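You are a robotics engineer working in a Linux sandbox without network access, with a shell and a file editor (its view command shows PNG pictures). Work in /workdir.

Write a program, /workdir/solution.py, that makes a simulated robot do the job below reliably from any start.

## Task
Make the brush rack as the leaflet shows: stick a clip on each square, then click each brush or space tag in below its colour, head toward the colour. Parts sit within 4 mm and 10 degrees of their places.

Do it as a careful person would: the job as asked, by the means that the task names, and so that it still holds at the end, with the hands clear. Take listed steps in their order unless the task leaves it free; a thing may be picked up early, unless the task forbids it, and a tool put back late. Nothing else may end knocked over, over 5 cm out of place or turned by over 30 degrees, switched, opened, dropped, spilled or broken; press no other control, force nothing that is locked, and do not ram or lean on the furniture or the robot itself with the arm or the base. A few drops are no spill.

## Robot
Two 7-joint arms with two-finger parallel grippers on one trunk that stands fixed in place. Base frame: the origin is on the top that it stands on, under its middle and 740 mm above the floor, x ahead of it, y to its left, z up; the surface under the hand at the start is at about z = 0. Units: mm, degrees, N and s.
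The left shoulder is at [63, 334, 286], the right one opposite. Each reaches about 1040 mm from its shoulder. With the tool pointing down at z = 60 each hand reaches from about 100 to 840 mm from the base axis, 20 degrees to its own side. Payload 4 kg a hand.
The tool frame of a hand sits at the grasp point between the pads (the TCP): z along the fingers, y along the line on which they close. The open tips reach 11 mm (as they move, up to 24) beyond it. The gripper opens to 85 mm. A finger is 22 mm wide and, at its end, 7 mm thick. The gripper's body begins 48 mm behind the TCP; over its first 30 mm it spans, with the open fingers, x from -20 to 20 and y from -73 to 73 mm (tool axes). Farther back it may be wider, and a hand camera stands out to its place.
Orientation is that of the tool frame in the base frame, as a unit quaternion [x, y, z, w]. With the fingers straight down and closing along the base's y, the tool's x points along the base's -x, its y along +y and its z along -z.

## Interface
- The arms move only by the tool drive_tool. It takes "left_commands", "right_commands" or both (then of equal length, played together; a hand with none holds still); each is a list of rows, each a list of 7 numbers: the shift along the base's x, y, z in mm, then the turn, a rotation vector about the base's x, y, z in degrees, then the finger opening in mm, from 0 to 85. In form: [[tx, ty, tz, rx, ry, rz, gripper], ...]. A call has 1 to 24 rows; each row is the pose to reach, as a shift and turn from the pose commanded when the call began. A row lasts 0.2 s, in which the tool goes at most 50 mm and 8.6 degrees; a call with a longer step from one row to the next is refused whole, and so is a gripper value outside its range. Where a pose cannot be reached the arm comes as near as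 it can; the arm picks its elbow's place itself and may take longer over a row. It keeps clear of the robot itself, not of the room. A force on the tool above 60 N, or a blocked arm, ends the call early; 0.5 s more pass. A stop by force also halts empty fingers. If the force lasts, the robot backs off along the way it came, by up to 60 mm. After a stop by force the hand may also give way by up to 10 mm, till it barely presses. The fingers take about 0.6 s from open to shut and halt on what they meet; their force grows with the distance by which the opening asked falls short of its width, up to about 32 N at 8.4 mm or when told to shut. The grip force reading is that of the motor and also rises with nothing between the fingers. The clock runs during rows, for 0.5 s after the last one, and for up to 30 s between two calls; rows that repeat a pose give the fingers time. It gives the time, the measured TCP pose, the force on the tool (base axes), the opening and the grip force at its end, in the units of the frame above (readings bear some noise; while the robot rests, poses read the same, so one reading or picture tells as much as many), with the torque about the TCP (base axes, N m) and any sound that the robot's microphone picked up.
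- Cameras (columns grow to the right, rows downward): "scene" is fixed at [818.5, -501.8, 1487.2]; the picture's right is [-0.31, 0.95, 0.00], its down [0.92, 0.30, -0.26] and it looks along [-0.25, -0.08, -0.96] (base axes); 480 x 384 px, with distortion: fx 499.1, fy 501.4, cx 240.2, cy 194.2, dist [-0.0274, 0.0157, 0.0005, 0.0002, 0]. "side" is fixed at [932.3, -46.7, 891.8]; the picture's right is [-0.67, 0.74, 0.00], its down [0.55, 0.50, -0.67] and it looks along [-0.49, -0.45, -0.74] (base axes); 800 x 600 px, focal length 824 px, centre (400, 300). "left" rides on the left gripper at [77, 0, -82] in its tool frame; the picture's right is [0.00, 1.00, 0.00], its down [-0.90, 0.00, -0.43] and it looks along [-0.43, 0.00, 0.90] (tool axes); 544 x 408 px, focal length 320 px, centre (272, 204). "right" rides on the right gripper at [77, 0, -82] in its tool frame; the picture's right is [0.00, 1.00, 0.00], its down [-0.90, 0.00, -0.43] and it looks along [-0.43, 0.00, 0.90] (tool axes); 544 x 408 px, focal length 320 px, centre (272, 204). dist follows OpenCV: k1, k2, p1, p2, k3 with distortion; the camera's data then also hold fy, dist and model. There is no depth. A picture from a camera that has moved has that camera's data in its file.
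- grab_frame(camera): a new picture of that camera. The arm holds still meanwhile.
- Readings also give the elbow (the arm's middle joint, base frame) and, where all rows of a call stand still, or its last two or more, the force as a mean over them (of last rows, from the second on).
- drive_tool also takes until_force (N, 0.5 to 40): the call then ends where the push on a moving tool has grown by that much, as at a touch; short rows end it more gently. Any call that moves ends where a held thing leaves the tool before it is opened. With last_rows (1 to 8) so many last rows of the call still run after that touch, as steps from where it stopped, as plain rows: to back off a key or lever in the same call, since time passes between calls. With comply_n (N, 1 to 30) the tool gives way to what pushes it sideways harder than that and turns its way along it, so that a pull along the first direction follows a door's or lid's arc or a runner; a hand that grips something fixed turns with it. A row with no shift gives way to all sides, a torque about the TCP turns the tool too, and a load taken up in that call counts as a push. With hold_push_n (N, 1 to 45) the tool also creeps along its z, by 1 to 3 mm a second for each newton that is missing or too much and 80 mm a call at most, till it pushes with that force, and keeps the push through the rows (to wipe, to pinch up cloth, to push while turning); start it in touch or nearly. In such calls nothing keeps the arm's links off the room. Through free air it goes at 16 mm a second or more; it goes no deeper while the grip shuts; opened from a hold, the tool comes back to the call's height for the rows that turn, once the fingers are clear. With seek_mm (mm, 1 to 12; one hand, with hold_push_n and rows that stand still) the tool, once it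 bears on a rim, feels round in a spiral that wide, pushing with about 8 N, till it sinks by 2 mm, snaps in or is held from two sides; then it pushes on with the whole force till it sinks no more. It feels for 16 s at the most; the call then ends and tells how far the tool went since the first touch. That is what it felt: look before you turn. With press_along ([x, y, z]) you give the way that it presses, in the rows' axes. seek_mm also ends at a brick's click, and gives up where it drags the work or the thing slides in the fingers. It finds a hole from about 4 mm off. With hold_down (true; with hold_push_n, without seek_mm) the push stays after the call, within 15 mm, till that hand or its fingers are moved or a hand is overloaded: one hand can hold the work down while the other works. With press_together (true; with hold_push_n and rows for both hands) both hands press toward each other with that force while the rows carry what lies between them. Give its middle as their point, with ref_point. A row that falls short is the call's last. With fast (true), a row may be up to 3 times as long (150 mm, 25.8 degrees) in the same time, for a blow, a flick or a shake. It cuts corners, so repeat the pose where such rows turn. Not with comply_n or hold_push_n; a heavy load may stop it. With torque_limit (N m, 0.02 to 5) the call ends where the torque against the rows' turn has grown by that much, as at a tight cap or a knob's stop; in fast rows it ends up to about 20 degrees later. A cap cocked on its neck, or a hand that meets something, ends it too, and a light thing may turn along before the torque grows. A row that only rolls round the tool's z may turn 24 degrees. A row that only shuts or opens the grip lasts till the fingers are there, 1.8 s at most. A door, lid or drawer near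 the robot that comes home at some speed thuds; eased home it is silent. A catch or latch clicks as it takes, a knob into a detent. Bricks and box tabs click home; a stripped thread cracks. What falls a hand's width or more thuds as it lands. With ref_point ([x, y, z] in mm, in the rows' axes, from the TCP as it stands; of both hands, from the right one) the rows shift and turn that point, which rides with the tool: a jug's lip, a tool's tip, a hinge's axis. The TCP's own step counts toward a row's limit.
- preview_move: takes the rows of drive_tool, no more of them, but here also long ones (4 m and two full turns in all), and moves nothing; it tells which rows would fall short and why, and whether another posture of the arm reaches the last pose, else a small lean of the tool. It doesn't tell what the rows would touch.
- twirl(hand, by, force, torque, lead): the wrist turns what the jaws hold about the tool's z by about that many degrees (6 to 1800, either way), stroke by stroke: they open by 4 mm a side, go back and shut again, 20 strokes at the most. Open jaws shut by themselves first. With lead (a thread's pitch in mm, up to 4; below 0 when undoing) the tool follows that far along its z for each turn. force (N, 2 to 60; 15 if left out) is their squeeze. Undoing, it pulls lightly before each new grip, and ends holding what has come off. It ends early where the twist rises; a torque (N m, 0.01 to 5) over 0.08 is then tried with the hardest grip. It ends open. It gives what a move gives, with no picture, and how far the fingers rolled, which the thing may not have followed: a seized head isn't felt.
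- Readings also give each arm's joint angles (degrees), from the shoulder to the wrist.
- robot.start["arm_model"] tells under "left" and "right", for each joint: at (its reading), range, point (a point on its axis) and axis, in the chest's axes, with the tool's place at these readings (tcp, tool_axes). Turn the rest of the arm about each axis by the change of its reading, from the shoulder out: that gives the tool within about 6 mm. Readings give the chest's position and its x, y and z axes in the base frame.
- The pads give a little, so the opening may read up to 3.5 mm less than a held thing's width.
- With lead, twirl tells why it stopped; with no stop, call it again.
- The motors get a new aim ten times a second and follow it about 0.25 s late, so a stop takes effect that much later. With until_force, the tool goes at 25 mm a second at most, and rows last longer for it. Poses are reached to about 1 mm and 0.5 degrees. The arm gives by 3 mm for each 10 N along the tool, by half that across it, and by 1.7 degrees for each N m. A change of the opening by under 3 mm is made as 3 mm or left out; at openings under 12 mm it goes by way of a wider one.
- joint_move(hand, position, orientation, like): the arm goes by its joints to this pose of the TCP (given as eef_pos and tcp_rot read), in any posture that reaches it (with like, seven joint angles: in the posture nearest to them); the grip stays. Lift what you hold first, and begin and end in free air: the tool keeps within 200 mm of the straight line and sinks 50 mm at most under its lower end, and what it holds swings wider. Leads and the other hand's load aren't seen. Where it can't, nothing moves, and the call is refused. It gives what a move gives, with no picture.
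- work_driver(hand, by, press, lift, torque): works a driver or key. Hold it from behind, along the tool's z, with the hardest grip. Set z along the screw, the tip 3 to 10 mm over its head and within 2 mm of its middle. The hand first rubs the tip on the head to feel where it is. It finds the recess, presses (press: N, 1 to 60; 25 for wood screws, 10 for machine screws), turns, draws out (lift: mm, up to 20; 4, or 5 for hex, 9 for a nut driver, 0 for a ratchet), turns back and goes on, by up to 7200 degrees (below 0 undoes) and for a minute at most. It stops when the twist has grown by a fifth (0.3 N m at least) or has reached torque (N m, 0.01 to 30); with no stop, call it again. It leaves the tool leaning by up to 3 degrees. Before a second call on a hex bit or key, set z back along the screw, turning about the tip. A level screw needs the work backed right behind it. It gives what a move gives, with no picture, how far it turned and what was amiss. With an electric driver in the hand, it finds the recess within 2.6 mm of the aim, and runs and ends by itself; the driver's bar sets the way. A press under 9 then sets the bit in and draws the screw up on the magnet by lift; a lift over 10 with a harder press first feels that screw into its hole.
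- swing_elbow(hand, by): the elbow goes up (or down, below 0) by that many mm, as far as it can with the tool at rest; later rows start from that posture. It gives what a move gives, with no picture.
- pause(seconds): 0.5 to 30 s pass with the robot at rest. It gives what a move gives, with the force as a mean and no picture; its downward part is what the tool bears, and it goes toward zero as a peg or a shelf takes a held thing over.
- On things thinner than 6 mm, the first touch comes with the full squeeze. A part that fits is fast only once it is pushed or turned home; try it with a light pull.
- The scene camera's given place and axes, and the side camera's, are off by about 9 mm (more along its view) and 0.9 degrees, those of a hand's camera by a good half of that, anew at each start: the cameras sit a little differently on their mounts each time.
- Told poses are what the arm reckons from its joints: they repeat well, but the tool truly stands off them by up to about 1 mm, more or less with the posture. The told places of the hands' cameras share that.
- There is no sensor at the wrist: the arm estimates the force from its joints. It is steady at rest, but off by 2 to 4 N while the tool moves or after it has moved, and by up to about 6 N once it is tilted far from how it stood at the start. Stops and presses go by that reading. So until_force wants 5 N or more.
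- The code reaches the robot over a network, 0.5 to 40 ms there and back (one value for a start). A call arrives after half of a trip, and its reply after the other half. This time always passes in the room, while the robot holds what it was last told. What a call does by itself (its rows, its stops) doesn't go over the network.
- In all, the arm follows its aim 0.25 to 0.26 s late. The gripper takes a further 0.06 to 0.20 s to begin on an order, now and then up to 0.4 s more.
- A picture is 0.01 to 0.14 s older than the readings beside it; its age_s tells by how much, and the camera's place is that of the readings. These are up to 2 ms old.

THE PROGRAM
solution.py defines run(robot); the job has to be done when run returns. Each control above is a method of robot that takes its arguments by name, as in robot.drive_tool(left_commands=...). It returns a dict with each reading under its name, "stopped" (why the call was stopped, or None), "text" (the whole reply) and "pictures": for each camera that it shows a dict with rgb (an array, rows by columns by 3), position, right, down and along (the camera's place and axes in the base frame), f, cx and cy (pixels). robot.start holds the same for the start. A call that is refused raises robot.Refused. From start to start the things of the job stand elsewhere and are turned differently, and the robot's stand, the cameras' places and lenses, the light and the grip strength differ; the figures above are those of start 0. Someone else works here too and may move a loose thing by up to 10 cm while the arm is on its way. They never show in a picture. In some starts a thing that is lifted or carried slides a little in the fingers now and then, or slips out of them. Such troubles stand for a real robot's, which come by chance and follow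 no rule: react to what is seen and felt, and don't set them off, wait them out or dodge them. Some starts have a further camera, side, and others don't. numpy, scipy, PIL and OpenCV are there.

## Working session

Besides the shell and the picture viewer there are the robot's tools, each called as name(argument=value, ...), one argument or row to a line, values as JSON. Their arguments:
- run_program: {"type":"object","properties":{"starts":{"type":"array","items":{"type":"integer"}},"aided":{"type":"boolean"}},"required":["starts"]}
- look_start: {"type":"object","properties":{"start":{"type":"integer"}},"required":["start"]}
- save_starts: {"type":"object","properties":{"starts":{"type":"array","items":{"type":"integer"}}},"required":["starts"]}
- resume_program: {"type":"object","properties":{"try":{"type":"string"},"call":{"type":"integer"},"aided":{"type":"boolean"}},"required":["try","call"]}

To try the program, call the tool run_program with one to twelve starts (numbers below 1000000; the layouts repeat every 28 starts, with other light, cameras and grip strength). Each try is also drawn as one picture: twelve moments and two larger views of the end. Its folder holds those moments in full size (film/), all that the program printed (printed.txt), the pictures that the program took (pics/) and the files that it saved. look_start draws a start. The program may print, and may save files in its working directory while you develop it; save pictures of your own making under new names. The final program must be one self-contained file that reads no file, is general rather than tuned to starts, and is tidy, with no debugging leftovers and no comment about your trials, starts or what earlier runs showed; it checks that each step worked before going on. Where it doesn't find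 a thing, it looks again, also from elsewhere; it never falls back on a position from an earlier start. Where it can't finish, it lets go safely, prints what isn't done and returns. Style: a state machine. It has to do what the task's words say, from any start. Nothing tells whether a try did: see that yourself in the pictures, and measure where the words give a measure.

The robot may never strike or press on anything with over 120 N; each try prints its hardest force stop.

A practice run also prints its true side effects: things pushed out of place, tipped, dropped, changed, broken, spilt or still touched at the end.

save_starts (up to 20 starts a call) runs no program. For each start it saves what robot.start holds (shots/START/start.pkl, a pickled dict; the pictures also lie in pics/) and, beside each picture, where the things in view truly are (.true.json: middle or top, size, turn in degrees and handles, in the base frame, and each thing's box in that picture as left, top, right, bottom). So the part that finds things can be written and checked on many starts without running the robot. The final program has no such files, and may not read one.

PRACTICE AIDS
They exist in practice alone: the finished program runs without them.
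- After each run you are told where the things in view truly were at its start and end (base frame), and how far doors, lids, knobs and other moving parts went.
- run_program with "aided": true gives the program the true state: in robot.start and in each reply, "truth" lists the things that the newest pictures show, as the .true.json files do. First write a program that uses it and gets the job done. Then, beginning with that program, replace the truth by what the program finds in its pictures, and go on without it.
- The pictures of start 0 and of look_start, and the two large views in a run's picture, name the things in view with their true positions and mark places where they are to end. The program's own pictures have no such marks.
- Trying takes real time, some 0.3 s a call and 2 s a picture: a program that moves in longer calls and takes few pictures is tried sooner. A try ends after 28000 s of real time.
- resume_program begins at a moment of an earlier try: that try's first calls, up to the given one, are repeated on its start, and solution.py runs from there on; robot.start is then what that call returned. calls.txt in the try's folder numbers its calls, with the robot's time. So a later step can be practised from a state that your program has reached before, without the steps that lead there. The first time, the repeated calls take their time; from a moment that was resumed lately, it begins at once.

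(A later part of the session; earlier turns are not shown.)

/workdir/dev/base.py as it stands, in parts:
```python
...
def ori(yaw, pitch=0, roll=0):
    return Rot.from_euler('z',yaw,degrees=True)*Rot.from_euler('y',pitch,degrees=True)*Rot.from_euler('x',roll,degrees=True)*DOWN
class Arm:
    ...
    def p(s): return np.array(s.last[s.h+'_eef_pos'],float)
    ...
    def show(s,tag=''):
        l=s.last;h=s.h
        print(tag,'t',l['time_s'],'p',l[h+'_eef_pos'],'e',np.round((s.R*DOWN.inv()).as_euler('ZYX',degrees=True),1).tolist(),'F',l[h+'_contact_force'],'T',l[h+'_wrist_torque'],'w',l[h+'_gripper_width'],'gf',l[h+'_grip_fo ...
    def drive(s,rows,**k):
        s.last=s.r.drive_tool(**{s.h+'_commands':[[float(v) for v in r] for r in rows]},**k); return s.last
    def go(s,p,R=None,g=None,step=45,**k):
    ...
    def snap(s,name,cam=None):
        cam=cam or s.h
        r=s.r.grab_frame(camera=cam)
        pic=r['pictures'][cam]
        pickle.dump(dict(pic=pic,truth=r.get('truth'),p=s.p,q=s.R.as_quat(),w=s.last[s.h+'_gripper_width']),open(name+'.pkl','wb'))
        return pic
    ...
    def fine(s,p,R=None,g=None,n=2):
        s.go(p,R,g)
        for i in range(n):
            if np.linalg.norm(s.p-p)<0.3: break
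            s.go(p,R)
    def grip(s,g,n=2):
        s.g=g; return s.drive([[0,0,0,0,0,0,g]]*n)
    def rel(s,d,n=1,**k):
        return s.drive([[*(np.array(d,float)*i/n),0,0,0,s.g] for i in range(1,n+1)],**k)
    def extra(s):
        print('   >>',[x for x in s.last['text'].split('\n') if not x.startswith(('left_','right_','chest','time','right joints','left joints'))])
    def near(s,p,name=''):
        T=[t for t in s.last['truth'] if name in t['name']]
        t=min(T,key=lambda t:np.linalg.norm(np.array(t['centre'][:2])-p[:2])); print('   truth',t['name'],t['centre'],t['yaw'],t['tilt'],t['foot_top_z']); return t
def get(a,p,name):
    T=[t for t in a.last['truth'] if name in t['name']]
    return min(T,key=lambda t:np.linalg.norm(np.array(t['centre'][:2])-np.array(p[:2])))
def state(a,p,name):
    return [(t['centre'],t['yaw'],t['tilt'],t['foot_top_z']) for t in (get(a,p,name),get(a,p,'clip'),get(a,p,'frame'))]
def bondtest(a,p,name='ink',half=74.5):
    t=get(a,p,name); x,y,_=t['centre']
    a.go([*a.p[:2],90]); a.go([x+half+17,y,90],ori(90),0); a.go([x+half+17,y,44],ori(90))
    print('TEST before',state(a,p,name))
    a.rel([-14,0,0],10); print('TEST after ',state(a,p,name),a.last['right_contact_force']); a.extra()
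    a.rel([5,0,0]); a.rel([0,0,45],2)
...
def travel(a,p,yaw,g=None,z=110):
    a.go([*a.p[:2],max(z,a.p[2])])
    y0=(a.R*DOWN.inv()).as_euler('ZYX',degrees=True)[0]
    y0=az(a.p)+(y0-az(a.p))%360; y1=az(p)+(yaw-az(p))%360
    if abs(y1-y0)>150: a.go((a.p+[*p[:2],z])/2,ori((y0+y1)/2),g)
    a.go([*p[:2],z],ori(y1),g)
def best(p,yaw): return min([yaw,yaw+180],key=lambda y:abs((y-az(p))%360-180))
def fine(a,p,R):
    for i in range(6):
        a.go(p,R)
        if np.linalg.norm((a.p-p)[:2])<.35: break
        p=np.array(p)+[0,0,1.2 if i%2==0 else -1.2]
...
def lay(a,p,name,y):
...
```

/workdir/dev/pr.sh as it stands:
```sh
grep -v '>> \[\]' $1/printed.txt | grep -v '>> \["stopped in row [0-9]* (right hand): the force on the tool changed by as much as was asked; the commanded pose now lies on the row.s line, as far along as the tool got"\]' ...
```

resume_program(
  try="006_start0",
  call=50,
  aided=true,
)

```text
start 0: the program ran to its end; ended at 195 s after 108 calls; force stops 0; side effects: rack clip is still touched; picture: runs/013_start0/film.png
truly, at the start (base frame, mm): beaded brush frame middle [332.0, -650.0, 15.0], turned 90.0 degrees; adhesive brush clip middle [491.0, -943.0, 15.0], turned 127.0 degrees; adhesive brush clip middle [413.0, -893.0, 15.0], turned -115.0 degrees; adhesive brush clip middle [527.0, -585.0, 15.0], turned 73.0 degrees; adhesive brush clip middle [540.0, -808.0, 15.0], turned 171.0 degrees; adhesive brush clip middle [544.0, -870.0, 15.0], turned 155.0 degrees; adhesive brush clip middle [498.0, -875.0, 15.0], turned -105.0 degrees; adhesive brush clip middle [500.0, -530.0, 15.0], turned 90.0 degrees; adhesive brush clip middle [417.0, -409.0, 15.0], turned -58.0 degrees; ink brush middle [434.0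, -226.0, 18.0], turned 164.0 degrees; space tag middle [528.0, -396.0, 14.0], turned -94.0 degrees; ink brush middle [248.0, -1049.0, 20.0], turned 69.0 degrees; ink brush middle [419.0, -345.0, 20.0], turned 94.0 degrees; space tag middle [447.0, -973.0, 14.0], turned 176.0 degrees; ink brush middle [410.0, -1084.0, 17.0], turned 104.0 degrees; ink brush middle [242.0, -230.0, 19.0], turned 96.0 degrees
truly, at the end (base frame, mm): beaded brush frame middle [331.0, -650.0, 15.0], turned 90.0 degrees; adhesive brush clip middle [491.0, -943.0, 15.0], turned 127.0 degrees; adhesive brush clip middle [413.0, -893.0, 15.0], turned -115.0 degrees; adhesive brush clip middle [527.0, -585.0, 15.0], turned 73.0 degrees; adhesive brush clip middle [540.0, -808.0, 15.0], turned 171.0 degrees; adhesive brush clip middle [544.0, -870.0, 15.0], turned 155.0 degrees; adhesive brush clip middle [498.0, -875.0, 15.0], turned -105.0 degrees; adhesive brush clip middle [500.0, -530.0, 15.0], turned 90.0 degrees; adhesive brush clip middle [312.0, -650.0, 44.0], turned -90.0 degrees; ink brush middle [434.0, -226.0, 18.0], turned 164.0 degrees; space tag middle [528.0, -396.0, 14.0], turned -94.0 degrees; ink brush middle [247.0, -1050.0, 19.0], turned 69.0 degrees; ink brush middle [419.0, -345.0, 20.0], turned 94.0 degrees; space tag middle [447.0, -973.0, 14.0], turned 176.0 degrees; ink brush middle [410.0, -1084.0, 17.0], turned 104.0 degrees; ink brush middle [242.0, -231.0, 19.0], turned 96.0 degrees
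```

```bash
cd /workdir; sh dev/pr.sh runs/013_start0 | sed 's/\.0\([],)]\)/\1/g'
```

```text
== -762.5 10 5 3
touch t 66.0 p [310.8, -761.5, 46] e [90.2, -0.2, 0.1] F [-1.6, -0.1, 0.9] T [0.12, -0.27, 0.12] w 9.9 gf 32.0 stop TOUCH []
press t 68.6 p [311.2, -761.7, 43.6] e [90.2, -0.2, -0] F [-4.3, 4.7, 17.1] T [0.21, -0.15, 0] w 16.9 gf 1.8 
up t 69.7 p [310.9, -761.6, 45.5] e [90.2, -0.2, -0] F [-1.6, 0, -0.2] T [0.01, -0.19, 0.04] w 16.4 gf 0.0 
  SIDE z 44.599999999999994 [-2.6 -0.9 -0.3] [ 3.4 -0.3 -0.8] ([311, -762, 24], -90, 0, [332, -650]) ([311, -762, 24], -90, 0, [332, -650])
  lifted ([311, -761, 44], -90, 0, [332, -650])
== -762.5 10 10 10
touch t 79.8 p [310.7, -763, 46] e [89.7, -0, -0.2] F [-1.3, -0.1, 0.4] T [0.14, -0.22, 0.14] w 9.9 gf 31.7 stop TOUCH []
press t 83.4 p [310.1, -763.2, 43.4] e [89.7, 0.1, -0.2] F [-3.6, 4.2, 16.3] T [0.06, -0.16, 0.05] w 16.9 gf 1.6 
up t 85.9 p [309.6, -762.4, 45.8] e [89.7, -0, -0.2] F [-1.7, 0.6, -0.5] T [-0.12, -0.23, 0.06] w 16.4 gf 0.0 
  SIDE z 44.400000000000006 [ 3.1 -0.2 -0.8] [-2.7  0.1 -0.9] ([311, -762, 24], -90, 0, [332, -650]) ([311, -762, 24], -90, 0, [332, -650])
  lifted ([310, -761, 44], -90, 0, [332, -650])
== -672.5 10 5 3
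touch t 96.4 p [309.8, -672.5, 46] e [89.7, -0.6, 0.1] F [-1.4, 0.3, 0.6] T [0, -0.18, 0.12] w 9.9 gf 31.7 stop TOUCH []
press t 99.7 p [311.7, -673.3, 43] e [89.6, -0.2, 0.1] F [-2.1, 3.6, 17.8] T [0.07, -0.04, 0.11] w 18.5 gf 0.9 
up t 101.3 p [310.7, -672.3, 46.1] e [89.7, -0.5, 0.2] F [-1.6, -0.2, -0.7] T [-0.09, -0.19, -0.03] w 15.6 gf 0.1 
  SIDE z 51.0 [-4.1  0.6  1.8] [ 3.1 -0.2  4.6] ([310, -672, 24], -91, 0, [332, -650]) ([310, -672, 24], -90, 0, [332, -650])
  lifted ([310, -672, 44], -90, 0, [332, -650])
== -672.5 14 5 3
touch t 111.5 p [310.8, -672.9, 46.1] e [89.6, 0.4, -0.2] F [-1.6, -0.1, 0] T [0.1, -0.35, 0.08] w 9.9 gf 31.8 stop TOUCH []
press t 114.7 p [311.4, -673.6, 42.6] e [89.6, 0.4, -0.1] F [-4.2, 3.2, 25.1] T [0.25, -0.05, 0.13] w 19.5 gf 3.2 
up t 115.8 p [310.6, -672.3, 46.1] e [89.7, 0.3, -0.2] F [-1.2, -0.9, -0.2] T [0.13, -0.34, -0.02] w 16.4 gf 0.1 stop stopped in row 3 (right hand): the held thing left the tool; the commanded pose is now the measured on
   >> ['stopped in row 3 (right hand): the held thing left the tool; the commanded pose is now the measured one']
  SIDE z 43.599999999999994 [ 4.  -1.  -2.6] [-3.9  0.2 -2. ] ([311, -673, 24], -91, 0, [332, -650]) ([310, -673, 24], -91, 0, [331, -650])
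  lifted ([311, -673, 44], -91, 0, [331, -650])
== -807.5 14 5 3
touch t 126.2 p [310.1, -807.6, 44.8] e [89.5, 0.2, -0] F [-2, -0.8, 4.4] T [-0.01, -0.19, 0.04] w 9.9 gf 31.9 
press t 129.3 p [311.1, -808.8, 43.1] e [89.5, 0.1, -0.1] F [-5.3, 7.3, 29.6] T [0.15, -0.21, 0.04] w 17.9 gf 3.2 
up t 130.6 p [310, -807.6, 43.8] e [89.8, 0.3, -0.2] F [-1.5, -0.8, 3.1] T [-0.08, -0.37, -0.01] w 16.4 gf 0.0 stop stopped in row 3 (right hand): the held thing left the tool; the commanded pose is now the measured on
   >> ['stopped in row 3 (right hand): the held thing left the tool; the commanded pose is now the measured one']
  SIDE z 51.099999999999994 [-2.1 -0.5  0.2] [3.6 0.  7.9] ([310, -809, 24], -91, 0, [331, -650]) ([310, -809, 24], -91, 0, [331, -650])
  lifted ([310, -809, 44], -90, 0, [331, -650])
== -807.5 7 5 3
touch t 140.8 p [309, -808.2, 45.9] e [89.8, 0.3, -0.3] F [-1.2, -0.3, -0.2] T [0.1, -0.24, 0.05] w 9.9 gf 31.5 stop TOUCH []
press t 143.4 p [309, -808, 43.6] e [89.8, 0.3, -0.3] F [-3.3, 2.8, 9.8] T [0.22, -0.26, 0.06] w 16.4 gf 0.2 
up t 144.5 p [308.9, -807.9, 45.8] e [89.8, 0.3, -0.3] F [-1.6, -0.7, -1.1] T [0.11, -0.28, 0.03] w 16.4 gf 0.2 
  SIDE z 44.599999999999994 [ 3.2  0.  -0.2] [-3.8  0.  -0.9] ([309, -808, 24], -91, 0, [331, -650]) ([309, -808, 24], -91, 0, [331, -650])
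  lifted ([310, -807, 44], -91, 0, [331, -650])
== -492.5 7 5 3
touch t 155.9 p [309.3, -492.7, 46] e [90.3, 0, 0] F [-1.1, -0.4, 0.6] T [0.05, -0.3, 0.09] w 9.9 gf 32.4 stop TOUCH []
press t 158.5 p [309.6, -493.1, 43.3] e [90.3, 0, -0.2] F [-3.4, 0.7, 16] T [0.15, -0.26, 0.05] w 16.4 gf 1.3 
up t 159.6 p [309.3, -492.9, 46] e [90.3, 0, 0] F [-1.9, -0.8, 0.4] T [0.18, -0.27, 0.06] w 16.4 gf 0.0 
  SIDE z 44.3 [-2.2 -0.8  0.4] [ 3.7  0.2 -1.9] ([309, -492, 24], -90, 0, [331, -650]) ([310, -492, 24], -90, 0, [331, -650])
  lifted ([310, -493, 44], -90, 0, [331, -650])
== -492.5 5 5 3
touch t 169.4 p [309.6, -492.8, 46.1] e [90.3, -0, 0.2] F [-1.1, -0.9, 0.9] T [0.1, -0.08, 0.09] w 9.9 gf 31.9 stop TOUCH []
press t 172.0 p [309.4, -492.5, 43.4] e [90.3, 0, 0] F [-2.3, 0.9, 11.2] T [0.03, -0.07, 0.06] w 16.4 gf 0.4 
up t 173.1 p [309.1, -492.2, 46.2] e [90.3, -0, 0.2] F [-1.2, -0.4, 0.3] T [0.12, -0.16, 0.09] w 16.4 gf 0.1 
  SIDE z 44.400000000000006 [ 3.5  0.1 -1.1] [-3.9 -0.4 -1.2] ([310, -494, 24], -90, 0, [331, -650]) ([309, -494, 24], -90, 0, [331, -650])
  lifted ([309, -494, 44], -90, 0, [331, -650])
== -650 10 5 3
touch t 184.3 p [309.3, -649.6, 44.9] e [89.8, 0, 0] F [-1.1, -0.3, 1.4] T [-0.03, -0.16, 0.13] w 9.9 gf 31.5 stop TOUCH []
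press t 187.5 p [309.7, -650, 43.5] e [89.9, 0.2, -0.1] F [-4.1, 3, 22.4] T [0.09, 0.02, 0.12] w 16.9 gf 2.1 
up t 189.1 p [308.8, -649.5, 45] e [89.8, -0.1, 0.1] F [-1.4, -0.6, 1] T [-0.03, -0.31, 0.14] w 15.6 gf 0.0 
  SIDE z 44.5 [-0.6  0.8 -0.2] [ 5.1 -0.1 -0.5] ([312, -650, 24], -90, 0, [331, -650]) ([312, -650, 24], -90, 0, [331, -650])
  lifted ([312, -650, 44], -90, 0, [331, -650])
                                                                                                                                                                                                                            
```

```bash
cd /workdir; cat >> dev/base.py <<'E'
def clip(a,p,y,depth=10):
    t=get(a,p,'clip'); p=t['centre'][:2]; yaw=best(p,t['yaw']); R=ori(yaw)
    travel(a,p,yaw,30)
    fine(a,[*p,50],R); a.go([*p,37],R); a.grip(0); a.rel([0,0,60],3)
    travel(a,[310,y],90); fine(a,[310,y,49],ori(90))
    a.rel([0,0,45.5-a.p[2]],3); a.grip(16); a.rel([0,0,-depth-1.5],5); a.show('press'); a.rel([0,0,depth+2],3); a.go([*a.p[:2],70]); return a.near(a.p)
def press(a,y,name,dx,g,ztouch,depth,n=10,yaw=90):
    c=get(a,[310,y],'clip')['centre']
    print('PRESS',y,name,dx,g,depth)
    travel(a,[c[0]+dx,c[1]],yaw,g,z=85); fine(a,[c[0]+dx,c[1],68 if name=='ink' else 58],ori(yaw)); a.snap('pre%d'%a.n); a.n+=1
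    a.rel([0,0,ztouch+3-a.p[2]],3); a.show('above')
    a.rel([0,0,-3-depth],n); a.show('press'); a.extra(); print(state(a,c,name))
    a.rel([0,0,depth+3],4); a.extra(); a.go([*a.p[:2],80]); a.extra()
    bondtest(a,c,name,74.5 if name=='ink' else 43)
Y=[-807.5+45*i for i in range(8)]
E
cat dev/base.py > solution.py; cat >> solution.py <<'E'
def run(robot):
    a=Arm(robot)
    press(a,Y[3],'ink',1,14,49.5,10)
    press(a,Y[0],'ink',14,0,49.5,12)
    press(a,Y[1],'tag',0,32,51,10)
    press(a,Y[4],'tag',20,0,52,12)
    print(' '*3000)
E
```

```text
(no output)
```

resume_program(
  try="012_start0",
  call=154,
  aided=true,
)

```text
start 0: the program ran to its end; ended at 266 s after 69 calls; force stops 0; side effects: none; picture: runs/014_start0/film.png
truly, at the start (base frame, mm): beaded brush frame middle [332.0, -650.0, 15.0], turned 90.0 degrees; adhesive brush clip middle [491.0, -943.0, 15.0], turned 127.0 degrees; adhesive brush clip middle [413.0, -893.0, 15.0], turned -115.0 degrees; adhesive brush clip middle [527.0, -585.0, 15.0], turned 73.0 degrees; adhesive brush clip middle [540.0, -808.0, 15.0], turned 171.0 degrees; adhesive brush clip middle [544.0, -870.0, 15.0], turned 155.0 degrees; adhesive brush clip middle [498.0, -875.0, 15.0], turned -105.0 degrees; adhesive brush clip middle [500.0, -530.0, 15.0], turned 90.0 degrees; adhesive brush clip middle [417.0, -409.0, 15.0], turned -58.0 degrees; ink brush middle [434.0, -226.0, 18.0], turned 164.0 degrees; space tag middle [528.0, -396.0, 14.0], turned -94.0 degrees; ink brush middle [248.0, -1049.0, 20.0], turned 69.0 degrees; ink brush middle [419.0, -345.0, 20.0], turned 94.0 degrees; space tag middle [447.0, -973.0, 14.0], turned 176.0 degrees; ink brush middle [410.0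, -1084.0, 17.0], turned 104.0 degrees; ink brush middle [242.0, -230.0, 19.0], turned 96.0 degrees
truly, at the end (base frame, mm): beaded brush frame middle [332.0, -650.0, 15.0], turned 90.0 degrees; adhesive brush clip middle [491.0, -943.0, 15.0], turned 127.0 degrees; adhesive brush clip middle [306.0, -808.0, 24.0], turned -90.0 degrees; adhesive brush clip middle [302.0, -628.0, 24.0], turned 91.0 degrees; adhesive brush clip middle [540.0, -808.0, 15.0], turned 171.0 degrees; adhesive brush clip middle [544.0, -870.0, 15.0], turned 155.0 degrees; adhesive brush clip middle [498.0, -875.0, 15.0], turned -105.0 degrees; adhesive brush clip middle [301.0, -762.0, 24.0], turned 90.0 degrees; adhesive brush clip middle [305.0, -673.0, 24.0], turned -90.0 degrees; ink brush middle [324.0, -808.0, 29.0], turned 89.0 degrees; space tag middle [315.0, -762.0, 23.0], turned 90.0 degrees; ink brush middle [247.0, -1050.0, 19.0], turned 69.0 degrees; ink brush middle [323.0, -673.0, 29.0], turned 89.0 degrees; space tag middle [316.0, -628.0, 23.0], turned 90.0 degrees; ink brush middle [410.0, -1084.0, 17.0], turned 104.0 degrees; ink brush middle [242.0, -231.0, 19.0], turned 96.0 degrees
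```

```bash
cd /workdir; sh dev/pr.sh runs/014_start0 | sed 's/\.0\([],)]\)/\1/g'; cat dev/base.py > solution.py; cat >> solution.py <<'E'
def run(robot):
    a=Arm(robot)
    a.go([400,-650,300],ori(90)); a.show()
    clip(a,[417,-409],Y[3]); clip(a,[500,-530],Y[1]); clip(a,[413,-893],Y[0]); clip(a,[527,-585],Y[4])
    lay(a,[419,-345],'ink',Y[3]); lay(a,[434,-226],'ink',Y[0]); lay(a,[528,-396],'tag',Y[1]); lay(a,[447,-973],'tag',Y[4])
    robot.pause(seconds=0.5)
    press(a,Y[3],'ink',1,14,49.5,5)
    press(a,Y[0],'ink',14,0,49.5,5)
    press(a,Y[1],'tag',0,32,51,5)
    press(a,Y[4],'tag',20,0,52,8)
    print(' '*3000)
E
```

```text
PRESS -672.5 ink 1 14 10
above t 200.9 p [309.7, -673.2, 52.7] e [90, 0.1, -0.1] F [-2.3, 0.3, 0.5] T [-0.07, -0.42, 0.1] w 14.0 gf 0.0 
press t 203.4 p [310, -673.2, 49.4] e [90, 0.1, -0.4] F [-3.8, 5.2, 20.5] T [0, -0.36, 0.17] w 14.3 gf 1.1 
   >> ['heard: snap']
[([327, -673, 29], 89, 0, [17, 41]), ([309, -673, 24], -90, 0, [17, 31]), ([332, -650, 15], 90, 0, [8, 22])]
TEST before [([327, -673, 29], 89, 0, [17, 41]), ([309, -673, 24], -90, 0, [17, 31]), ([332, -650, 15], 90, 0, [8, 22])]
TEST after  [([323, -673, 29], 89, 0, [17, 41]), ([305, -673, 24], -90, 0, [17, 31]), ([332, -650, 15], 90, 0, [8, 22])] [-1, 0.4, -0.3]
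PRESS -807.5 ink 14 0 12
above t 218.3 p [323.7, -807.9, 52.5] e [89.8, 0.1, -0.4] F [-2.3, 0.1, 0.5] T [-0.02, -0.36, 0.08] w 0.0 gf 25.8 
press t 220.8 p [324, -808.1, 49.2] e [89.9, 0.2, -0.7] F [-6.2, 5.9, 21.7] T [0.22, -0.32, 0.11] w 0.0 gf 21.9 
   >> ['heard: snap']
[([328, -808, 29], 88, 1, [17, 41]), ([310, -808, 24], -90, 0, [17, 31]), ([332, -650, 15], 90, 0, [8, 22])]
TEST before [([328, -808, 29], 89, 0, [17, 41]), ([310, -808, 24], -90, 0, [17, 31]), ([332, -650, 15], 90, 0, [8, 22])]
TEST after  [([325, -808, 29], 89, 0, [17, 41]), ([307, -808, 24], -90, 0, [17, 31]), ([332, -650, 15], 90, 0, [8, 22])] [-1.3, -0.3, -0.9]
PRESS -762.5 tag 0 32 10
above t 237.2 p [310.4, -762.1, 54] e [89.8, -0.1, -0.4] F [-1.5, 0.5, 1.2] T [-0.08, -0.25, 0] w 32.0 gf 0.0 
press t 240.2 p [313.7, -762.7, 50] e [89.7, 0.2, -1.3] F [0.6, 3.9, 16.3] T [0.07, -0.5, 0.12] w 33.3 gf 3.4 
   >> ['heard: snap']
[([323, -762, 23], 89, 0, [17, 28]), ([310, -762, 24], 89, 0, [17, 31]), ([332, -650, 15], 90, 0, [8, 22])]
   >> ['stopped in row 2 (right hand): the held thing left the tool; the commanded pose is now the measured one']
TEST before [([323, -762, 23], 90, 0, [17, 28]), ([310, -762, 24], 90, 0, [17, 31]), ([332, -650, 15], 90, 0, [8, 22])]
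TEST after  [([315, -762, 23], 90, 0, [17, 28]), ([301, -762, 24], 90, 0, [17, 31]), ([332, -650, 15], 90, 0, [8, 22])] [-1.6, -0.6, 1.1]
PRESS -627.5 tag 20 0 12
above t 253.4 p [330.7, -628.3, 55.5] e [90.1, -0.1, -0.1] F [-0.8, -0.9, 1.3] T [0.08, -0.03, 0.07] w 0.0 gf 23.7 
press t 255.9 p [331, -628.3, 51.8] e [90, -0.1, 0.1] F [-5.6, 4.6, 29.4] T [0.24, -0.05, 0.06] w 0.0 gf 21.3 
   >> ['heard: snap']
[([324, -628, 23], 89, 0, [17, 28]), ([310, -628, 24], 90, 0, [17, 31]), ([332, -650, 15], 90, 0, [8, 22])]
TEST before [([324, -628, 23], 89, 0, [17, 28]), ([310, -628, 24], 90, 0, [17, 31]), ([332, -650, 15], 90, 0, [8, 22])]
TEST after  [([316, -628, 23], 90, 0, [17, 28]), ([302, -628, 24], 91, 0, [17, 31]), ([332, -650, 15], 90, 0, [8, 22])] [-0.4, 0.3, 0.1]
                                                                                                                                                                                                                            
```

run_program(
  starts=[0],
  aided=true,
)

```text
start 0: the program ran to its end; ended at 246 s after 211 calls; force stops 0; side effects: none; picture: runs/015_start0/film.png
truly, at the start (base frame, mm): beaded brush frame middle [332.0, -650.0, 15.0], turned 90.0 degrees; adhesive brush clip middle [491.0, -943.0, 15.0], turned 127.0 degrees; adhesive brush clip middle [413.0, -893.0, 15.0], turned -115.0 degrees; adhesive brush clip middle [527.0, -585.0, 15.0], turned 73.0 degrees; adhesive brush clip middle [540.0, -808.0, 15.0], turned 171.0 degrees; adhesive brush clip middle [544.0, -870.0, 15.0], turned 155.0 degrees; adhesive brush clip middle [498.0, -875.0, 15.0], turned -105.0 degrees; adhesive brush clip middle [500.0, -530.0, 15.0], turned 90.0 degrees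; adhesive brush clip middle [417.0, -409.0, 15.0], turned -58.0 degrees; ink brush middle [434.0, -226.0, 18.0], turned 164.0 degrees; space tag middle [528.0, -396.0, 14.0], turned -94.0 degrees; ink brush middle [248.0, -1049.0, 20.0], turned 69.0 degrees; ink brush middle [419.0, -345.0, 20.0], turned 94.0 degrees; space tag middle [447.0, -973.0, 14.0], turned 176.0 degrees; ink brush middle [410.0, -1084.0, 17.0], turned 104.0 degrees; ink brush middle [242.0, -230.0, 19.0], turned 96.0 degrees
truly, at the end (base frame, mm): beaded brush frame middle [329.0, -650.0, 15.0], turned 89.0 degrees; adhesive brush clip middle [491.0, -943.0, 15.0], turned 127.0 degrees; adhesive brush clip middle [304.0, -808.0, 24.0], turned -90.0 degrees; adhesive brush clip middle [301.0, -628.0, 24.0], turned 90.0 degrees; adhesive brush clip middle [540.0, -808.0, 15.0], turned 171.0 degrees; adhesive brush clip middle [544.0, -870.0, 15.0], turned 155.0 degrees; adhesive brush clip middle [498.0, -875.0, 15.0], turned -105.0 degrees; adhesive brush clip middle [306.0, -763.0, 24.0], turned 90.0 degrees; adhesive brush clip middle [304.0, -672.0, 24.0], turned -91.0 degrees; ink brush middle [322.0, -808.0, 29.0], turned 91.0 degrees; space tag middle [319.0, -763.0, 23.0], turned 90.0 degrees; ink brush middle [247.0, -1050.0, 19.0], turned 69.0 degrees; ink brush middle [322.0, -673.0, 29.0], turned 89.0 degrees; space tag middle [314.0, -628.0, 23.0], turned 91.0 degrees; ink brush middle [410.0, -1084.0, 17.0], turned 104.0 degrees; ink brush middle [242.0, -231.0, 19.0], turned 96.0 degrees
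```

```bash
cd /workdir; sh dev/pr.sh runs/015_start0 | sed 's/\.0\([],)]\)/\1/g'; grep pause runs/015_start0/calls.txt
```

```text
 t 2.9 p [400.1, -649.6, 299.8] e [89.8, 0, 0.2] F [-1.3, -1.2, -0.7] T [0.08, -0.23, 0.11] w 85.3 gf 0.1 
press t 19.4 p [310.7, -672.8, 43.2] e [90.2, -0.2, -0.2] F [-4.8, 5.1, 19] T [-0.06, -0.09, 0.04] w 16.9 gf 2.1 
    clip [310, -673, 24] -90.0 0 [17, 31]
press t 41.8 p [310.5, -762.5, 43.4] e [90.4, 0.2, -0.2] F [-3.2, 4.8, 17.7] T [0.13, -0.03, 0.13] w 16.9 gf 1.5 
    clip [311, -763, 24] 90.0 0 [17, 31]
press t 60.0 p [310.4, -808, 43.3] e [89.8, 0.2, 0.2] F [-3.5, 4.1, 15.7] T [0.3, -0.13, 0.03] w 16.9 gf 1.5 
    clip [310, -808, 24] -90.0 0 [17, 31]
press t 83.5 p [309.8, -628.3, 43] e [89.7, -0, -0.2] F [-3, 2.8, 19.7] T [0.13, -0.03, 0.02] w 16.9 gf 2.1 
    clip [310, -628, 24] 90.0 0 [17, 31]
grip t 91.3 p [448.4, -343.2, 33.6] e [-175.9, 0.1, -0.2] F [-2.4, -0.5, 0.2] T [0.12, -0.36, 0.09] w 19.2 gf 31.5 
   truth ink brush [328, -673, 46] 89.0 1 [34, 58]
laid t 103.0 p [358.1, -673.1, 44.5] e [-180, 0.1, 0.2] F [-1.4, -1.1, 0.7] T [0.21, -0.21, 0.08] w 19.2 gf 31.5 
[([328, -673, 30], 90, 0, [18, 42]), ([310, -673, 24], -90, 0, [17, 31]), ([332, -650, 15], 90, 0, [8, 22])]
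grip t 111.2 p [442.5, -198.3, 33.6] e [-106.1, 0.1, 0.2] F [-0.9, 0.1, 1.1] T [0.06, -0.1, 0.08] w 17.7 gf 31.6 
   truth ink brush [329, -808, 29] 90.0 0 [17, 41]
laid t 121.3 p [357.6, -808.2, 51] e [-179.9, 0.2, -0.1] F [-3.2, 2.1, 11.7] T [0.21, -0.13, 0.11] w 0.0 gf 22.3 
   >> ['heard: snap']
[([329, -808, 29], 90, 0, [17, 41]), ([312, -808, 24], -90, 0, [17, 31]), ([332, -650, 15], 90, 0, [8, 22])]
grip t 129.4 p [507.4, -394.2, 33.7] e [176.3, 0.2, -0.4] F [-1.4, 0.2, 1.1] T [-0.19, -0.19, 0] w 22.1 gf 31.5 
   truth space tag [324, -763, 38] 90.0 1 [33, 44]
laid t 140.5 p [345, -762.7, 44.6] e [0.3, 0.1, 0.1] F [-0.7, 0, 0.8] T [-0.08, -0.13, 0.05] w 22.1 gf 32.4 
[([324, -763, 24], 91, 2, [17, 30]), ([311, -763, 24], 90, 0, [17, 31]), ([332, -650, 15], 90, 0, [8, 22])]
grip t 149.8 p [448.2, -952.2, 33.9] e [86, 0.1, -0.1] F [-1.4, 0.8, 1.7] T [-0.17, -0.27, 0.04] w 22.1 gf 31.6 
   truth space tag [323, -627, 39] 90.0 0 [33, 44]
laid t 163.7 p [343.9, -627.8, 44.9] e [-0.2, -0.1, -0.1] F [-1.9, -0.4, 0.6] T [-0.09, -0.5, 0.22] w 22.1 gf 32.0 
[([323, -628, 24], 91, 2, [17, 30]), ([310, -628, 24], 90, 0, [17, 31]), ([332, -650, 15], 90, 0, [8, 22])]
PRESS -672.5 ink 1 14 5
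above t 175.8 p [310.6, -672.8, 52.7] e [90.2, -0.2, -0] F [-1.2, 0.6, 0] T [-0.07, -0.19, 0.14] w 14.0 gf 0.0 
press t 178.3 p [311.3, -673.4, 49.4] e [90.2, -0.2, -0.2] F [-3.5, 2.8, 10.8] T [-0.13, -0.4, 0.12] w 14.0 gf 0.7 
   >> ['heard: snap']
[([328, -673, 29], 90, 0, [17, 41]), ([310, -673, 24], -90, 0, [17, 31]), ([332, -650, 15], 90, 0, [8, 22])]
TEST before [([328, -673, 29], 90, 0, [17, 41]), ([310, -673, 24], -90, 0, [17, 31]), ([332, -650, 15], 90, 0, [8, 22])]
TEST after  [([325, -673, 29], 90, 0, [17, 41]), ([308, -673, 24], -90, 0, [17, 31]), ([332, -650, 15], 90, 0, [8, 22])] [-1.8, -0.3, 0.2]
PRESS -807.5 ink 14 0 5
above t 197.5 p [326.1, -807.9, 53.7] e [89.8, -0.1, -0.1] F [-1.8, 1.5, -0.3] T [-0.22, -0.35, 0.07] w 0.0 gf 25.6 
press t 200.0 p [326, -807.9, 49.4] e [89.8, -0.1, -0.2] F [-3.1, 3.7, 7.9] T [-0.15, -0.27, 0.14] w 0.0 gf 25.8 
[([329, -808, 29], 91, 1, [17, 41]), ([312, -808, 24], -90, 1, [17, 30]), ([332, -650, 15], 90, 0, [8, 22])]
TEST before [([329, -808, 29], 90, 0, [17, 41]), ([311, -808, 24], -90, 0, [17, 31]), ([332, -650, 15], 90, 0, [8, 22])]
TEST after  [([326, -808, 29], 91, 0, [17, 41]), ([309, -809, 24], -89, 0, [17, 31]), ([332, -650, 15], 90, 0, [8, 22])] [-1.3, 0.4, 0.4]
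PRESS -762.5 tag 0 32 5
above t 215.4 p [310.7, -762.8, 53.8] e [90.2, -0.5, -0.2] F [-0.8, 0.3, 1.1] T [-0.06, -0.3, 0.1] w 32.0 gf 0.1 
press t 217.9 p [312.3, -762.8, 50.9] e [90.3, -0.3, -0.6] F [-0.5, 2.1, 9.3] T [-0.02, -0.27, 0.06] w 32.5 gf 0.9 
   >> ['heard: snap']
[([324, -763, 23], 90, 0, [17, 28]), ([311, -763, 24], 90, 0, [17, 31]), ([332, -650, 15], 90, 0, [8, 22])]
TEST before [([324, -763, 23], 91, 0, [17, 28]), ([311, -763, 24], 90, 0, [17, 31]), ([332, -650, 15], 90, 0, [8, 22])]
TEST after  [([319, -763, 23], 90, 0, [17, 28]), ([306, -763, 24], 90, 0, [17, 31]), ([329, -650, 15], 89, 0, [8, 22])] [4.5, 0.2, 1.2]
PRESS -627.5 tag 20 0 8
above t 232.6 p [328, -627.7, 55.1] e [90.2, -0.2, 0.3] F [-0.1, 0.2, 0.1] T [-0.06, -0.09, 0.11] w 0.0 gf 25.7 
press t 235.1 p [328.5, -628.3, 52] e [90, -0.1, 0.2] F [-3.9, 3.3, 19.3] T [0.01, -0.05, 0.01] w 0.0 gf 22.3 
   >> ['heard: snap']
[([321, -628, 23], 90, 0, [17, 28]), ([308, -628, 24], 89, 0, [17, 31]), ([329, -650, 15], 89, 0, [8, 22])]
TEST before [([321, -628, 23], 90, 0, [17, 28]), ([308, -628, 24], 89, 0, [17, 31]), ([329, -650, 15], 89, 0, [8, 22])]
TEST after  [([314, -628, 23], 91, 0, [17, 28]), ([301, -628, 24], 90, 0, [17, 31]), ([329, -650, 15], 89, 0, [8, 22])] [-1, -0.1, -0.5]
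                                                                                                                                                                                                                            
141 166.9 s pause
```

```bash
cd /workdir; cat dev/base.py > solution.py; cat >> solution.py <<'E'
def st(a):
    c=get(a,[310,-800],'clip'); f=get(a,a.p,'frame'); return c['centre'],c['yaw'],c['tilt'],f['centre'][:2]
def run(robot):
    a=Arm(robot); a.g=0
    b=Arm(robot,'left')
    a.go([310,-807.5,70],ori(90))
    b.last=a.last; b.go([450,-200,220],ori(270),0); b.go([400,-470,80],ori(270),0); b.show(); b.rel([0,0,-45],20,until_force=6); b.rel([0,0,-18],5); b.show('left')
    a.last=b.last
    for k,(depth,z,dy,x0) in enumerate([(8,43,0,20),(8,46,0,14),(8,52,0,14),(8,43,18,20),(16,43,0,20),(16,52,0,14),(4,46,0,14),(3,46,0,14),(2,46,0,14)]):
        y=-807.5
        print('==',depth,z,dy)
        a.go([310,y,60],ori(90)); fine(a,[310,y,49],ori(90))
        a.rel([0,0,45.5-a.p[2]],3); a.grip(16)
        a.rel([0,0,-depth-1.7],5); a.show('press'); a.extra()
        a.rel([0,0,depth+2],3); a.go([*a.p[:2],65]); c=st(a)[0]
        a.go([c[0]+x0+3,c[1]+dy,65],ori(90),0); a.grip(0); a.go([c[0]+x0+1,c[1]+dy,z],ori(90),0); F0=np.array(a.last['right_contact_force']); s0=st(a)
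        for i in range(24):
            a.drive([[-.4,1.0*(-1)**i,0,0,0,0,0]]*2); F=np.round(a.last['right_contact_force']-F0,1); s=st(a)
            if abs(F[0])>1 or s!=s0: print('   ',i,F,a.p,s); a.extra()
            if abs(s[0][0]-c[0])>1 or abs(s[1]-s0[1])>2: break
        c,yaw=st(a)[:2]
        a.go([a.p[0]+3,a.p[1],65]); a.go([c[0],c[1],65],ori(yaw+180),25);a.grip(25); a.go([c[0],c[1],45.7]); a.grip(0); a.rel([0,0,20],3)
    print(' '*3000)
E
```

```text
(no output)
```

resume_program(
  try="006_start0",
  call=50,
  aided=true,
)

```text
start 0: the program ran to its end; ended at 358 s after 312 calls; force stops 0; side effects: rack clip is still touched; picture: runs/016_start0/film.png
truly, at the start (base frame, mm): beaded brush frame middle [332.0, -650.0, 15.0], turned 90.0 degrees; adhesive brush clip middle [491.0, -943.0, 15.0], turned 127.0 degrees; adhesive brush clip middle [413.0, -893.0, 15.0], turned -115.0 degrees; adhesive brush clip middle [527.0, -585.0, 15.0], turned 73.0 degrees; adhesive brush clip middle [540.0, -808.0, 15.0], turned 171.0 degrees; adhesive brush clip middle [544.0, -870.0, 15.0], turned 155.0 degrees; adhesive brush clip middle [498.0, -875.0, 15.0], turned -105.0 degrees; adhesive brush clip middle [500.0, -530.0, 15.0], turned 90.0 degrees; adhesive brush clip middle [417.0, -409.0, 15.0], turned -58.0 degrees; ink brush middle [434.0, -226.0, 18.0], turned 164.0 degrees; space tag middle [528.0, -396.0, 14.0], turned -94.0 degrees; ink brush middle [248.0, -1049.0, 20.0], turned 69.0 degrees; ink brush middle [419.0, -345.0, 20.0], turned 94.0 degrees; space tag middle [447.0, -973.0, 14.0], turned 176.0 degrees; ink brush middle [410.0, -1084.0, 17.0], turned 104.0 degrees; ink brush middle [242.0, -230.0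, 19.0], turned 96.0 degrees
truly, at the end (base frame, mm): beaded brush frame middle [329.0, -650.0, 15.0], turned 89.0 degrees; adhesive brush clip middle [491.0, -943.0, 15.0], turned 127.0 degrees; adhesive brush clip middle [413.0, -893.0, 15.0], turned -115.0 degrees; adhesive brush clip middle [527.0, -585.0, 15.0], turned 73.0 degrees; adhesive brush clip middle [540.0, -808.0, 15.0], turned 171.0 degrees; adhesive brush clip middle [544.0, -870.0, 15.0], turned 155.0 degrees; adhesive brush clip middle [498.0, -875.0, 15.0], turned -105.0 degrees; adhesive brush clip middle [500.0, -530.0, 15.0], turned 90.0 degrees; adhesive brush clip middle [305.0, -808.0, 45.0], turned -86.0 degrees; ink brush middle [433.0, -226.0, 18.0], turned 164.0 degrees; space tag middle [528.0, -396.0, 14.0], turned -94.0 degrees; ink brush middle [246.0, -1050.0, 19.0], turned 69.0 degrees; ink brush middle [418.0, -345.0, 20.0], turned 94.0 degrees; space tag middle [446.0, -973.0, 14.0], turned 176.0 degrees; ink brush middle [410.0, -1084.0, 17.0], turned 104.0 degrees; ink brush middle [242.0, -230.0, 19.0], turned 96.0 degrees
```

```bash
cd /workdir; sh dev/pr.sh runs/016_start0 | sed 's/\.0\([],)]\)/\1/g'
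```

```text
 t 67.3 p [436, -269.6, 182.2] e [-90, -0.4, -0.1] F [-1.2, -1.1, -1.1] T [0.13, -0.2, -0.04] w 0.0 gf 26.2 
left t 73.3 p [435.8, -269.7, 118.9] e [-90, -0.3, -0.2] F [-0.3, -0.7, -1.6] T [-0.03, -0.07, -0.11] w 0.0 gf 26.3 
== 8 43 0
press t 79.2 p [310.7, -807.5, 43.4] e [90.2, 0.3, 0] F [-3.7, 4.7, 12.9] T [0.12, -0.15, 0.02] w 16.4 gf 0.5 
    10 [ 1.9 -0.6 -0.8] [ 327.8 -807.5   42.3] ([311, -808, 24], -90, 0, [332, -650])
    11 [ 0.9 -0.3  0.1] [ 327.3 -809.    41.9] ([310, -808, 24], -89, 0, [332, -650])
    12 [ 0.9 -0.3  0. ] [ 327.  -807.8   43.1] ([309, -808, 24], -89, 0, [332, -650])
== 8 46 0
press t 110.1 p [309.8, -807.8, 43.4] e [89.6, 0, 0] F [-3.6, 3.9, 11.7] T [0.12, -0.17, -0.02] w 16.4 gf 1.2 
    2 [ 1.4 -1.8 -1.3] [ 325.4 -806.8   47.2] ([309, -807, 24], -90, 0, [332, -650])
    3 [ 2.2 -0.3 -0.5] [ 325.1 -806.7   47.3] ([309, -806, 24], -90, 0, [332, -650])
    4 [-1.1  1.3 -2.8] [ 322.4 -805.3   46.1] ([305, -806, 24], -88, 0, [331, -650])
== 8 52 0
press t 130.7 p [311, -807.3, 43.5] e [90.4, 0.2, 0.1] F [-4.2, 3.4, 14.3] T [0.25, -0.1, 0.09] w 16.9 gf 2.0 
    11 [1.5 1.  0.9] [ 321.7 -808.4   52.7] ([311, -808, 24], -90, 0, [331, -650])
    12 [ 1.3 -1.2  1.9] [ 321.2 -807.9   53.2] ([311, -808, 24], -90, 0, [331, -650])
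    13 [ 2.1 -0.2  2.4] [ 321.1 -807.9   53.2] ([311, -808, 24], -90, 0, [331, -650])
    14 [ 2.1 -0.9  2.6] [ 320.7 -807.6   53.7] ([311, -808, 24], -90, 0, [331, -650])
    15 [2.1 0.5 3.8] [ 320.7 -807.3   53.7] ([311, -808, 24], -90, 0, [331, -650])
    16 [ 2.2 -0.6  2.3] [ 320.3 -807.    54.1] ([311, -808, 24], -90, 0, [331, -650])
    17 [3.1 0.9 3.7] [ 320.2 -807.1   54.1] ([311, -808, 24], -90, 0, [331, -650])
    18 [ 3.2 -0.6  3.3] [ 319.7 -807.1   54.2] ([311, -808, 24], -90, 0, [331, -650])
    19 [2.9 0.9 3.4] [ 319.6 -807.2   54.1] ([311, -808, 24], -90, 0, [331, -650])
    20 [ 3.1 -0.6  3.2] [ 319.  -807.2   54.5] ([311, -808, 24], -90, 0, [331, -650])
    21 [3.  0.6 3.3] [ 318.9 -807.2   54.5] ([311, -808, 24], -90, 0, [331, -650])
    22 [2.8 0.5 3.4] [ 318.9 -807.2   54.5] ([311, -808, 24], -90, 0, [331, -650])
    23 [3.3 0.8 3.4] [ 318.1 -807.2   54.4] ([311, -808, 24], -90, 0, [331, -650])
== 8 43 18
press t 168.9 p [309.8, -807, 43.5] e [90, 0.2, 0] F [-4, 3.6, 12.3] T [0.11, -0.31, 0.1] w 16.4 gf 0.9 
    16 [-1.1 -1.3 -0.3] [ 325.  -789.4   43.5] ([310, -808, 24], -90, 0, [331, -650])
== 16 43 0
press t 210.6 p [311.7, -808.8, 43.2] e [90.3, -0.1, 0.1] F [-3.9, 7.6, 26.8] T [0.16, 0, -0.02] w 15.6 gf 7.5 
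    9 [-1.1  0.4 -0.1] [ 327.  -807.3   42.8] ([310, -808, 24], -89, 0, [332, -650])
    10 [-0.9  0.3  0.3] [ 326.9 -806.1   42.9] ([309, -807, 24], -89, 0, [332, -650])
    11 [-1.   0.2  0.4] [ 326.3 -807.6   42.8] ([309, -808, 24], -89, 0, [332, -650])
    12 [-0.5  0.3  0.3] [ 325.7 -806.3   42.9] ([308, -807, 24], -89, 0, [332, -650])
== 16 52 0
press t 239.1 p [310.3, -809.3, 43.7] e [90.2, 0.4, -0.4] F [-5.8, 6.3, 27.3] T [0.03, -0.22, 0.01] w 9.9 gf 23.6 
    13 [2.  1.2 0. ] [ 321.4 -807.7   51.7] ([310, -808, 24], -90, 0, [332, -650])
    14 [ 3.2 -0.3 -0.6] [ 320.9 -807.7   51.8] ([310, -808, 24], -90, 0, [331, -650])
    15 [ 2.7  1.1 -0.4] [ 321.  -807.8   52. ] ([310, -808, 24], -90, 0, [331, -650])
    16 [2.  0.4 2.2] [ 319.8 -807.7   53.8] ([310, -808, 24], -90, 0, [331, -650])
    17 [2.4 1.6 3.3] [ 319.4 -808.    54.1] ([310, -808, 24], -90, 0, [331, -650])
    18 [2.  0.2 2.7] [ 319.4 -808.    54.1] ([310, -808, 24], -90, 0, [331, -650])
    19 [2.6 0.6 2.9] [ 319.  -808.2   54.3] ([310, -808, 24], -90, 0, [331, -650])
    20 [2.6 0.7 3. ] [ 318.9 -808.1   54.3] ([310, -808, 24], -90, 0, [331, -650])
    21 [2.4 0.7 2.5] [ 318.2 -808.    54.2] ([310, -808, 24], -90, 0, [331, -650])
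    22 [ 2.1 -0.3  2.8] [ 317.2 -808.    54.3] ([310, -808, 24], -90, 0, [331, -650])
    23 [1.4 1.7 3.2] [ 317.2 -808.1   54.2] ([310, -808, 24], -90, 0, [331, -650])
== 4 46 0
press t 279.9 p [309.9, -807.8, 43.7] e [90.2, 0, -0.3] F [-2.4, 2.3, 7.5] T [0.1, -0.17, 0.16] w 16.4 gf 0.2 
    2 [ 1.3 -0.5 -0.5] [ 324.7 -809.8   48.6] ([310, -809, 24], -90, 0, [331, -650])
    4 [ 1.7 -0.6 -0.7] [ 324.5 -809.6   48.7] ([310, -809, 24], -90, 0, [331, -650])
    5 [2.1 1.3 0.1] [ 324.2 -809.7   48.7] ([310, -809, 24], -90, 0, [331, -650])
    6 [ 2.1  0.  -0.6] [ 323.1 -809.2   48.7] ([310, -809, 24], -90, 0, [331, -650])
    8 [1.7 1.  1.1] [ 322.8 -809.2   48.7] ([310, -809, 24], -90, 0, [331, -650])
    9 [2.8 1.2 0.9] [ 322.7 -809.2   48.7] ([310, -809, 24], -90, 0, [331, -650])
    10 [2.5 1.4 1. ] [ 322.7 -809.2   48.7] ([310, -809, 24], -90, 0, [331, -650])
    11 [3.6 1.8 1.2] [ 322.6 -809.2   48.8] ([310, -809, 24], -90, 0, [331, -650])
    12 [3.4 1.4 0.7] [ 322.5 -809.2   48.8] ([310, -809, 24], -90, 0, [331, -650])
    13 [3.4 1.6 1.1] [ 322.4 -809.3   48.8] ([310, -809, 24], -90, 0, [331, -650])
    14 [3.5 0.5 0.4] [ 321.1 -808.8   48.6] ([310, -809, 24], -90, 0, [331, -650])
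    15 [3.8 1.6 0.6] [ 320.9 -808.8   48.7] ([310, -809, 24], -90, 0, [331, -650])
    16 [3.8 1.6 0.6] [ 320.8 -808.7   48.7] ([310, -809, 24], -90, 0, [331, -650])
    17 [3.5 1.9 0.7] [ 320.8 -808.7   48.7] ([310, -809, 24], -90, 0, [331, -650])
    18 [ 4.4  0.  -0.2] [ 320.7 -808.6   48.7] ([310, -809, 24], -90, 0, [331, -650])
    19 [5.1 1.6 0.3] [ 320.6 -808.7   48.7] ([310, -809, 24], -90, 0, [331, -650])
    20 [ 5.6  0.  -0.2] [ 320.5 -808.8   48.8] ([310, -809, 24], -90, 0, [331, -650])
    21 [5.  1.6 0.2] [ 320.5 -808.9   48.8] ([310, -809, 24], -90, 0, [331, -650])
    22 [4.8 0.7 0. ] [ 319.1 -808.9   48.8] ([308, -809, 24], -90, 0, [330, -650])
== 3 46 0
press t 317.8 p [310.3, -807.9, 43.7] e [89.7, 0, 0.3] F [-1.6, 1.8, 5.5] T [0.04, 0.06, 0.12] w 16.1 gf 0.1 
    0 [ 1.2 -1.8 -0.7] [ 325.8 -807.6   48.2] ([310, -807, 24], -90, 0, [330, -650])
    2 [ 1.6 -2.  -0.7] [ 325.8 -807.6   48.2] ([310, -807, 24], -90, 0, [330, -650])
    3 [ 1.9 -0.1 -0.5] [ 325.7 -807.7   48.2] ([310, -807, 24], -90, 0, [330, -650])
    4 [ 2.6 -1.9 -1. ] [ 325.7 -807.6   48.2] ([310, -807, 24], -90, 0, [330, -650])
    5 [ 3.1  0.2 -0.7] [ 325.7 -807.7   48.2] ([310, -807, 24], -90, 0, [330, -650])
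    6 [ 3.7 -1.4 -1.2] [ 325.6 -807.6   48.2] ([310, -807, 24], -90, 0, [330, -650])
    7 [ 3.6 -1.6 -0.9] [ 325.6 -807.6   48.2] ([310, -807, 24], -90, 0, [330, -650])
    8 [0.1 0.9 1.5] [ 321.4 -806.4   47.8] ([306, -806, 24], -91, 0, [329, -650])
== 2 46 0
press t 341.6 p [310.3, -807.7, 43.9] e [89.8, 0.1, -0.2] F [-2.7, 1.5, 3.8] T [-0.03, -0.4, 0.16] w 16.4 gf 0.0 
    0 [ 2.7 -1.4 -3.4] [ 326.5 -808.1   46.6] ([310, -808, 24], -90, 0, [329, -650])
    1 [ 2.8  0.1 -2.7] [ 326.7 -808.    46.4] ([310, -808, 24], -90, 0, [329, -650])
    2 [ 3.5 -1.3 -3. ] [ 326.6 -807.9   46.5] ([310, -808, 24], -90, 0, [329, -650])
    3 [ 4.   0.5 -2.9] [ 326.6 -807.9   46.5] ([310, -808, 24], -90, 0, [329, -650])
    4 [ 4.4 -1.2 -3.3] [ 326.4 -807.8   46.5] ([310, -808, 24], -90, 0, [329, -650])
    5 [ 4.3 -1.2 -3.3] [ 326.4 -807.8   46.5] ([310, -808, 24], -90, 0, [329, -650])
    6 [ 0.  -0.5 -5.6] [ 322.4 -806.8   45.5] ([305, -808, 24], -86, 0, [329, -650])
                                                                                                                                                                                                                            
```

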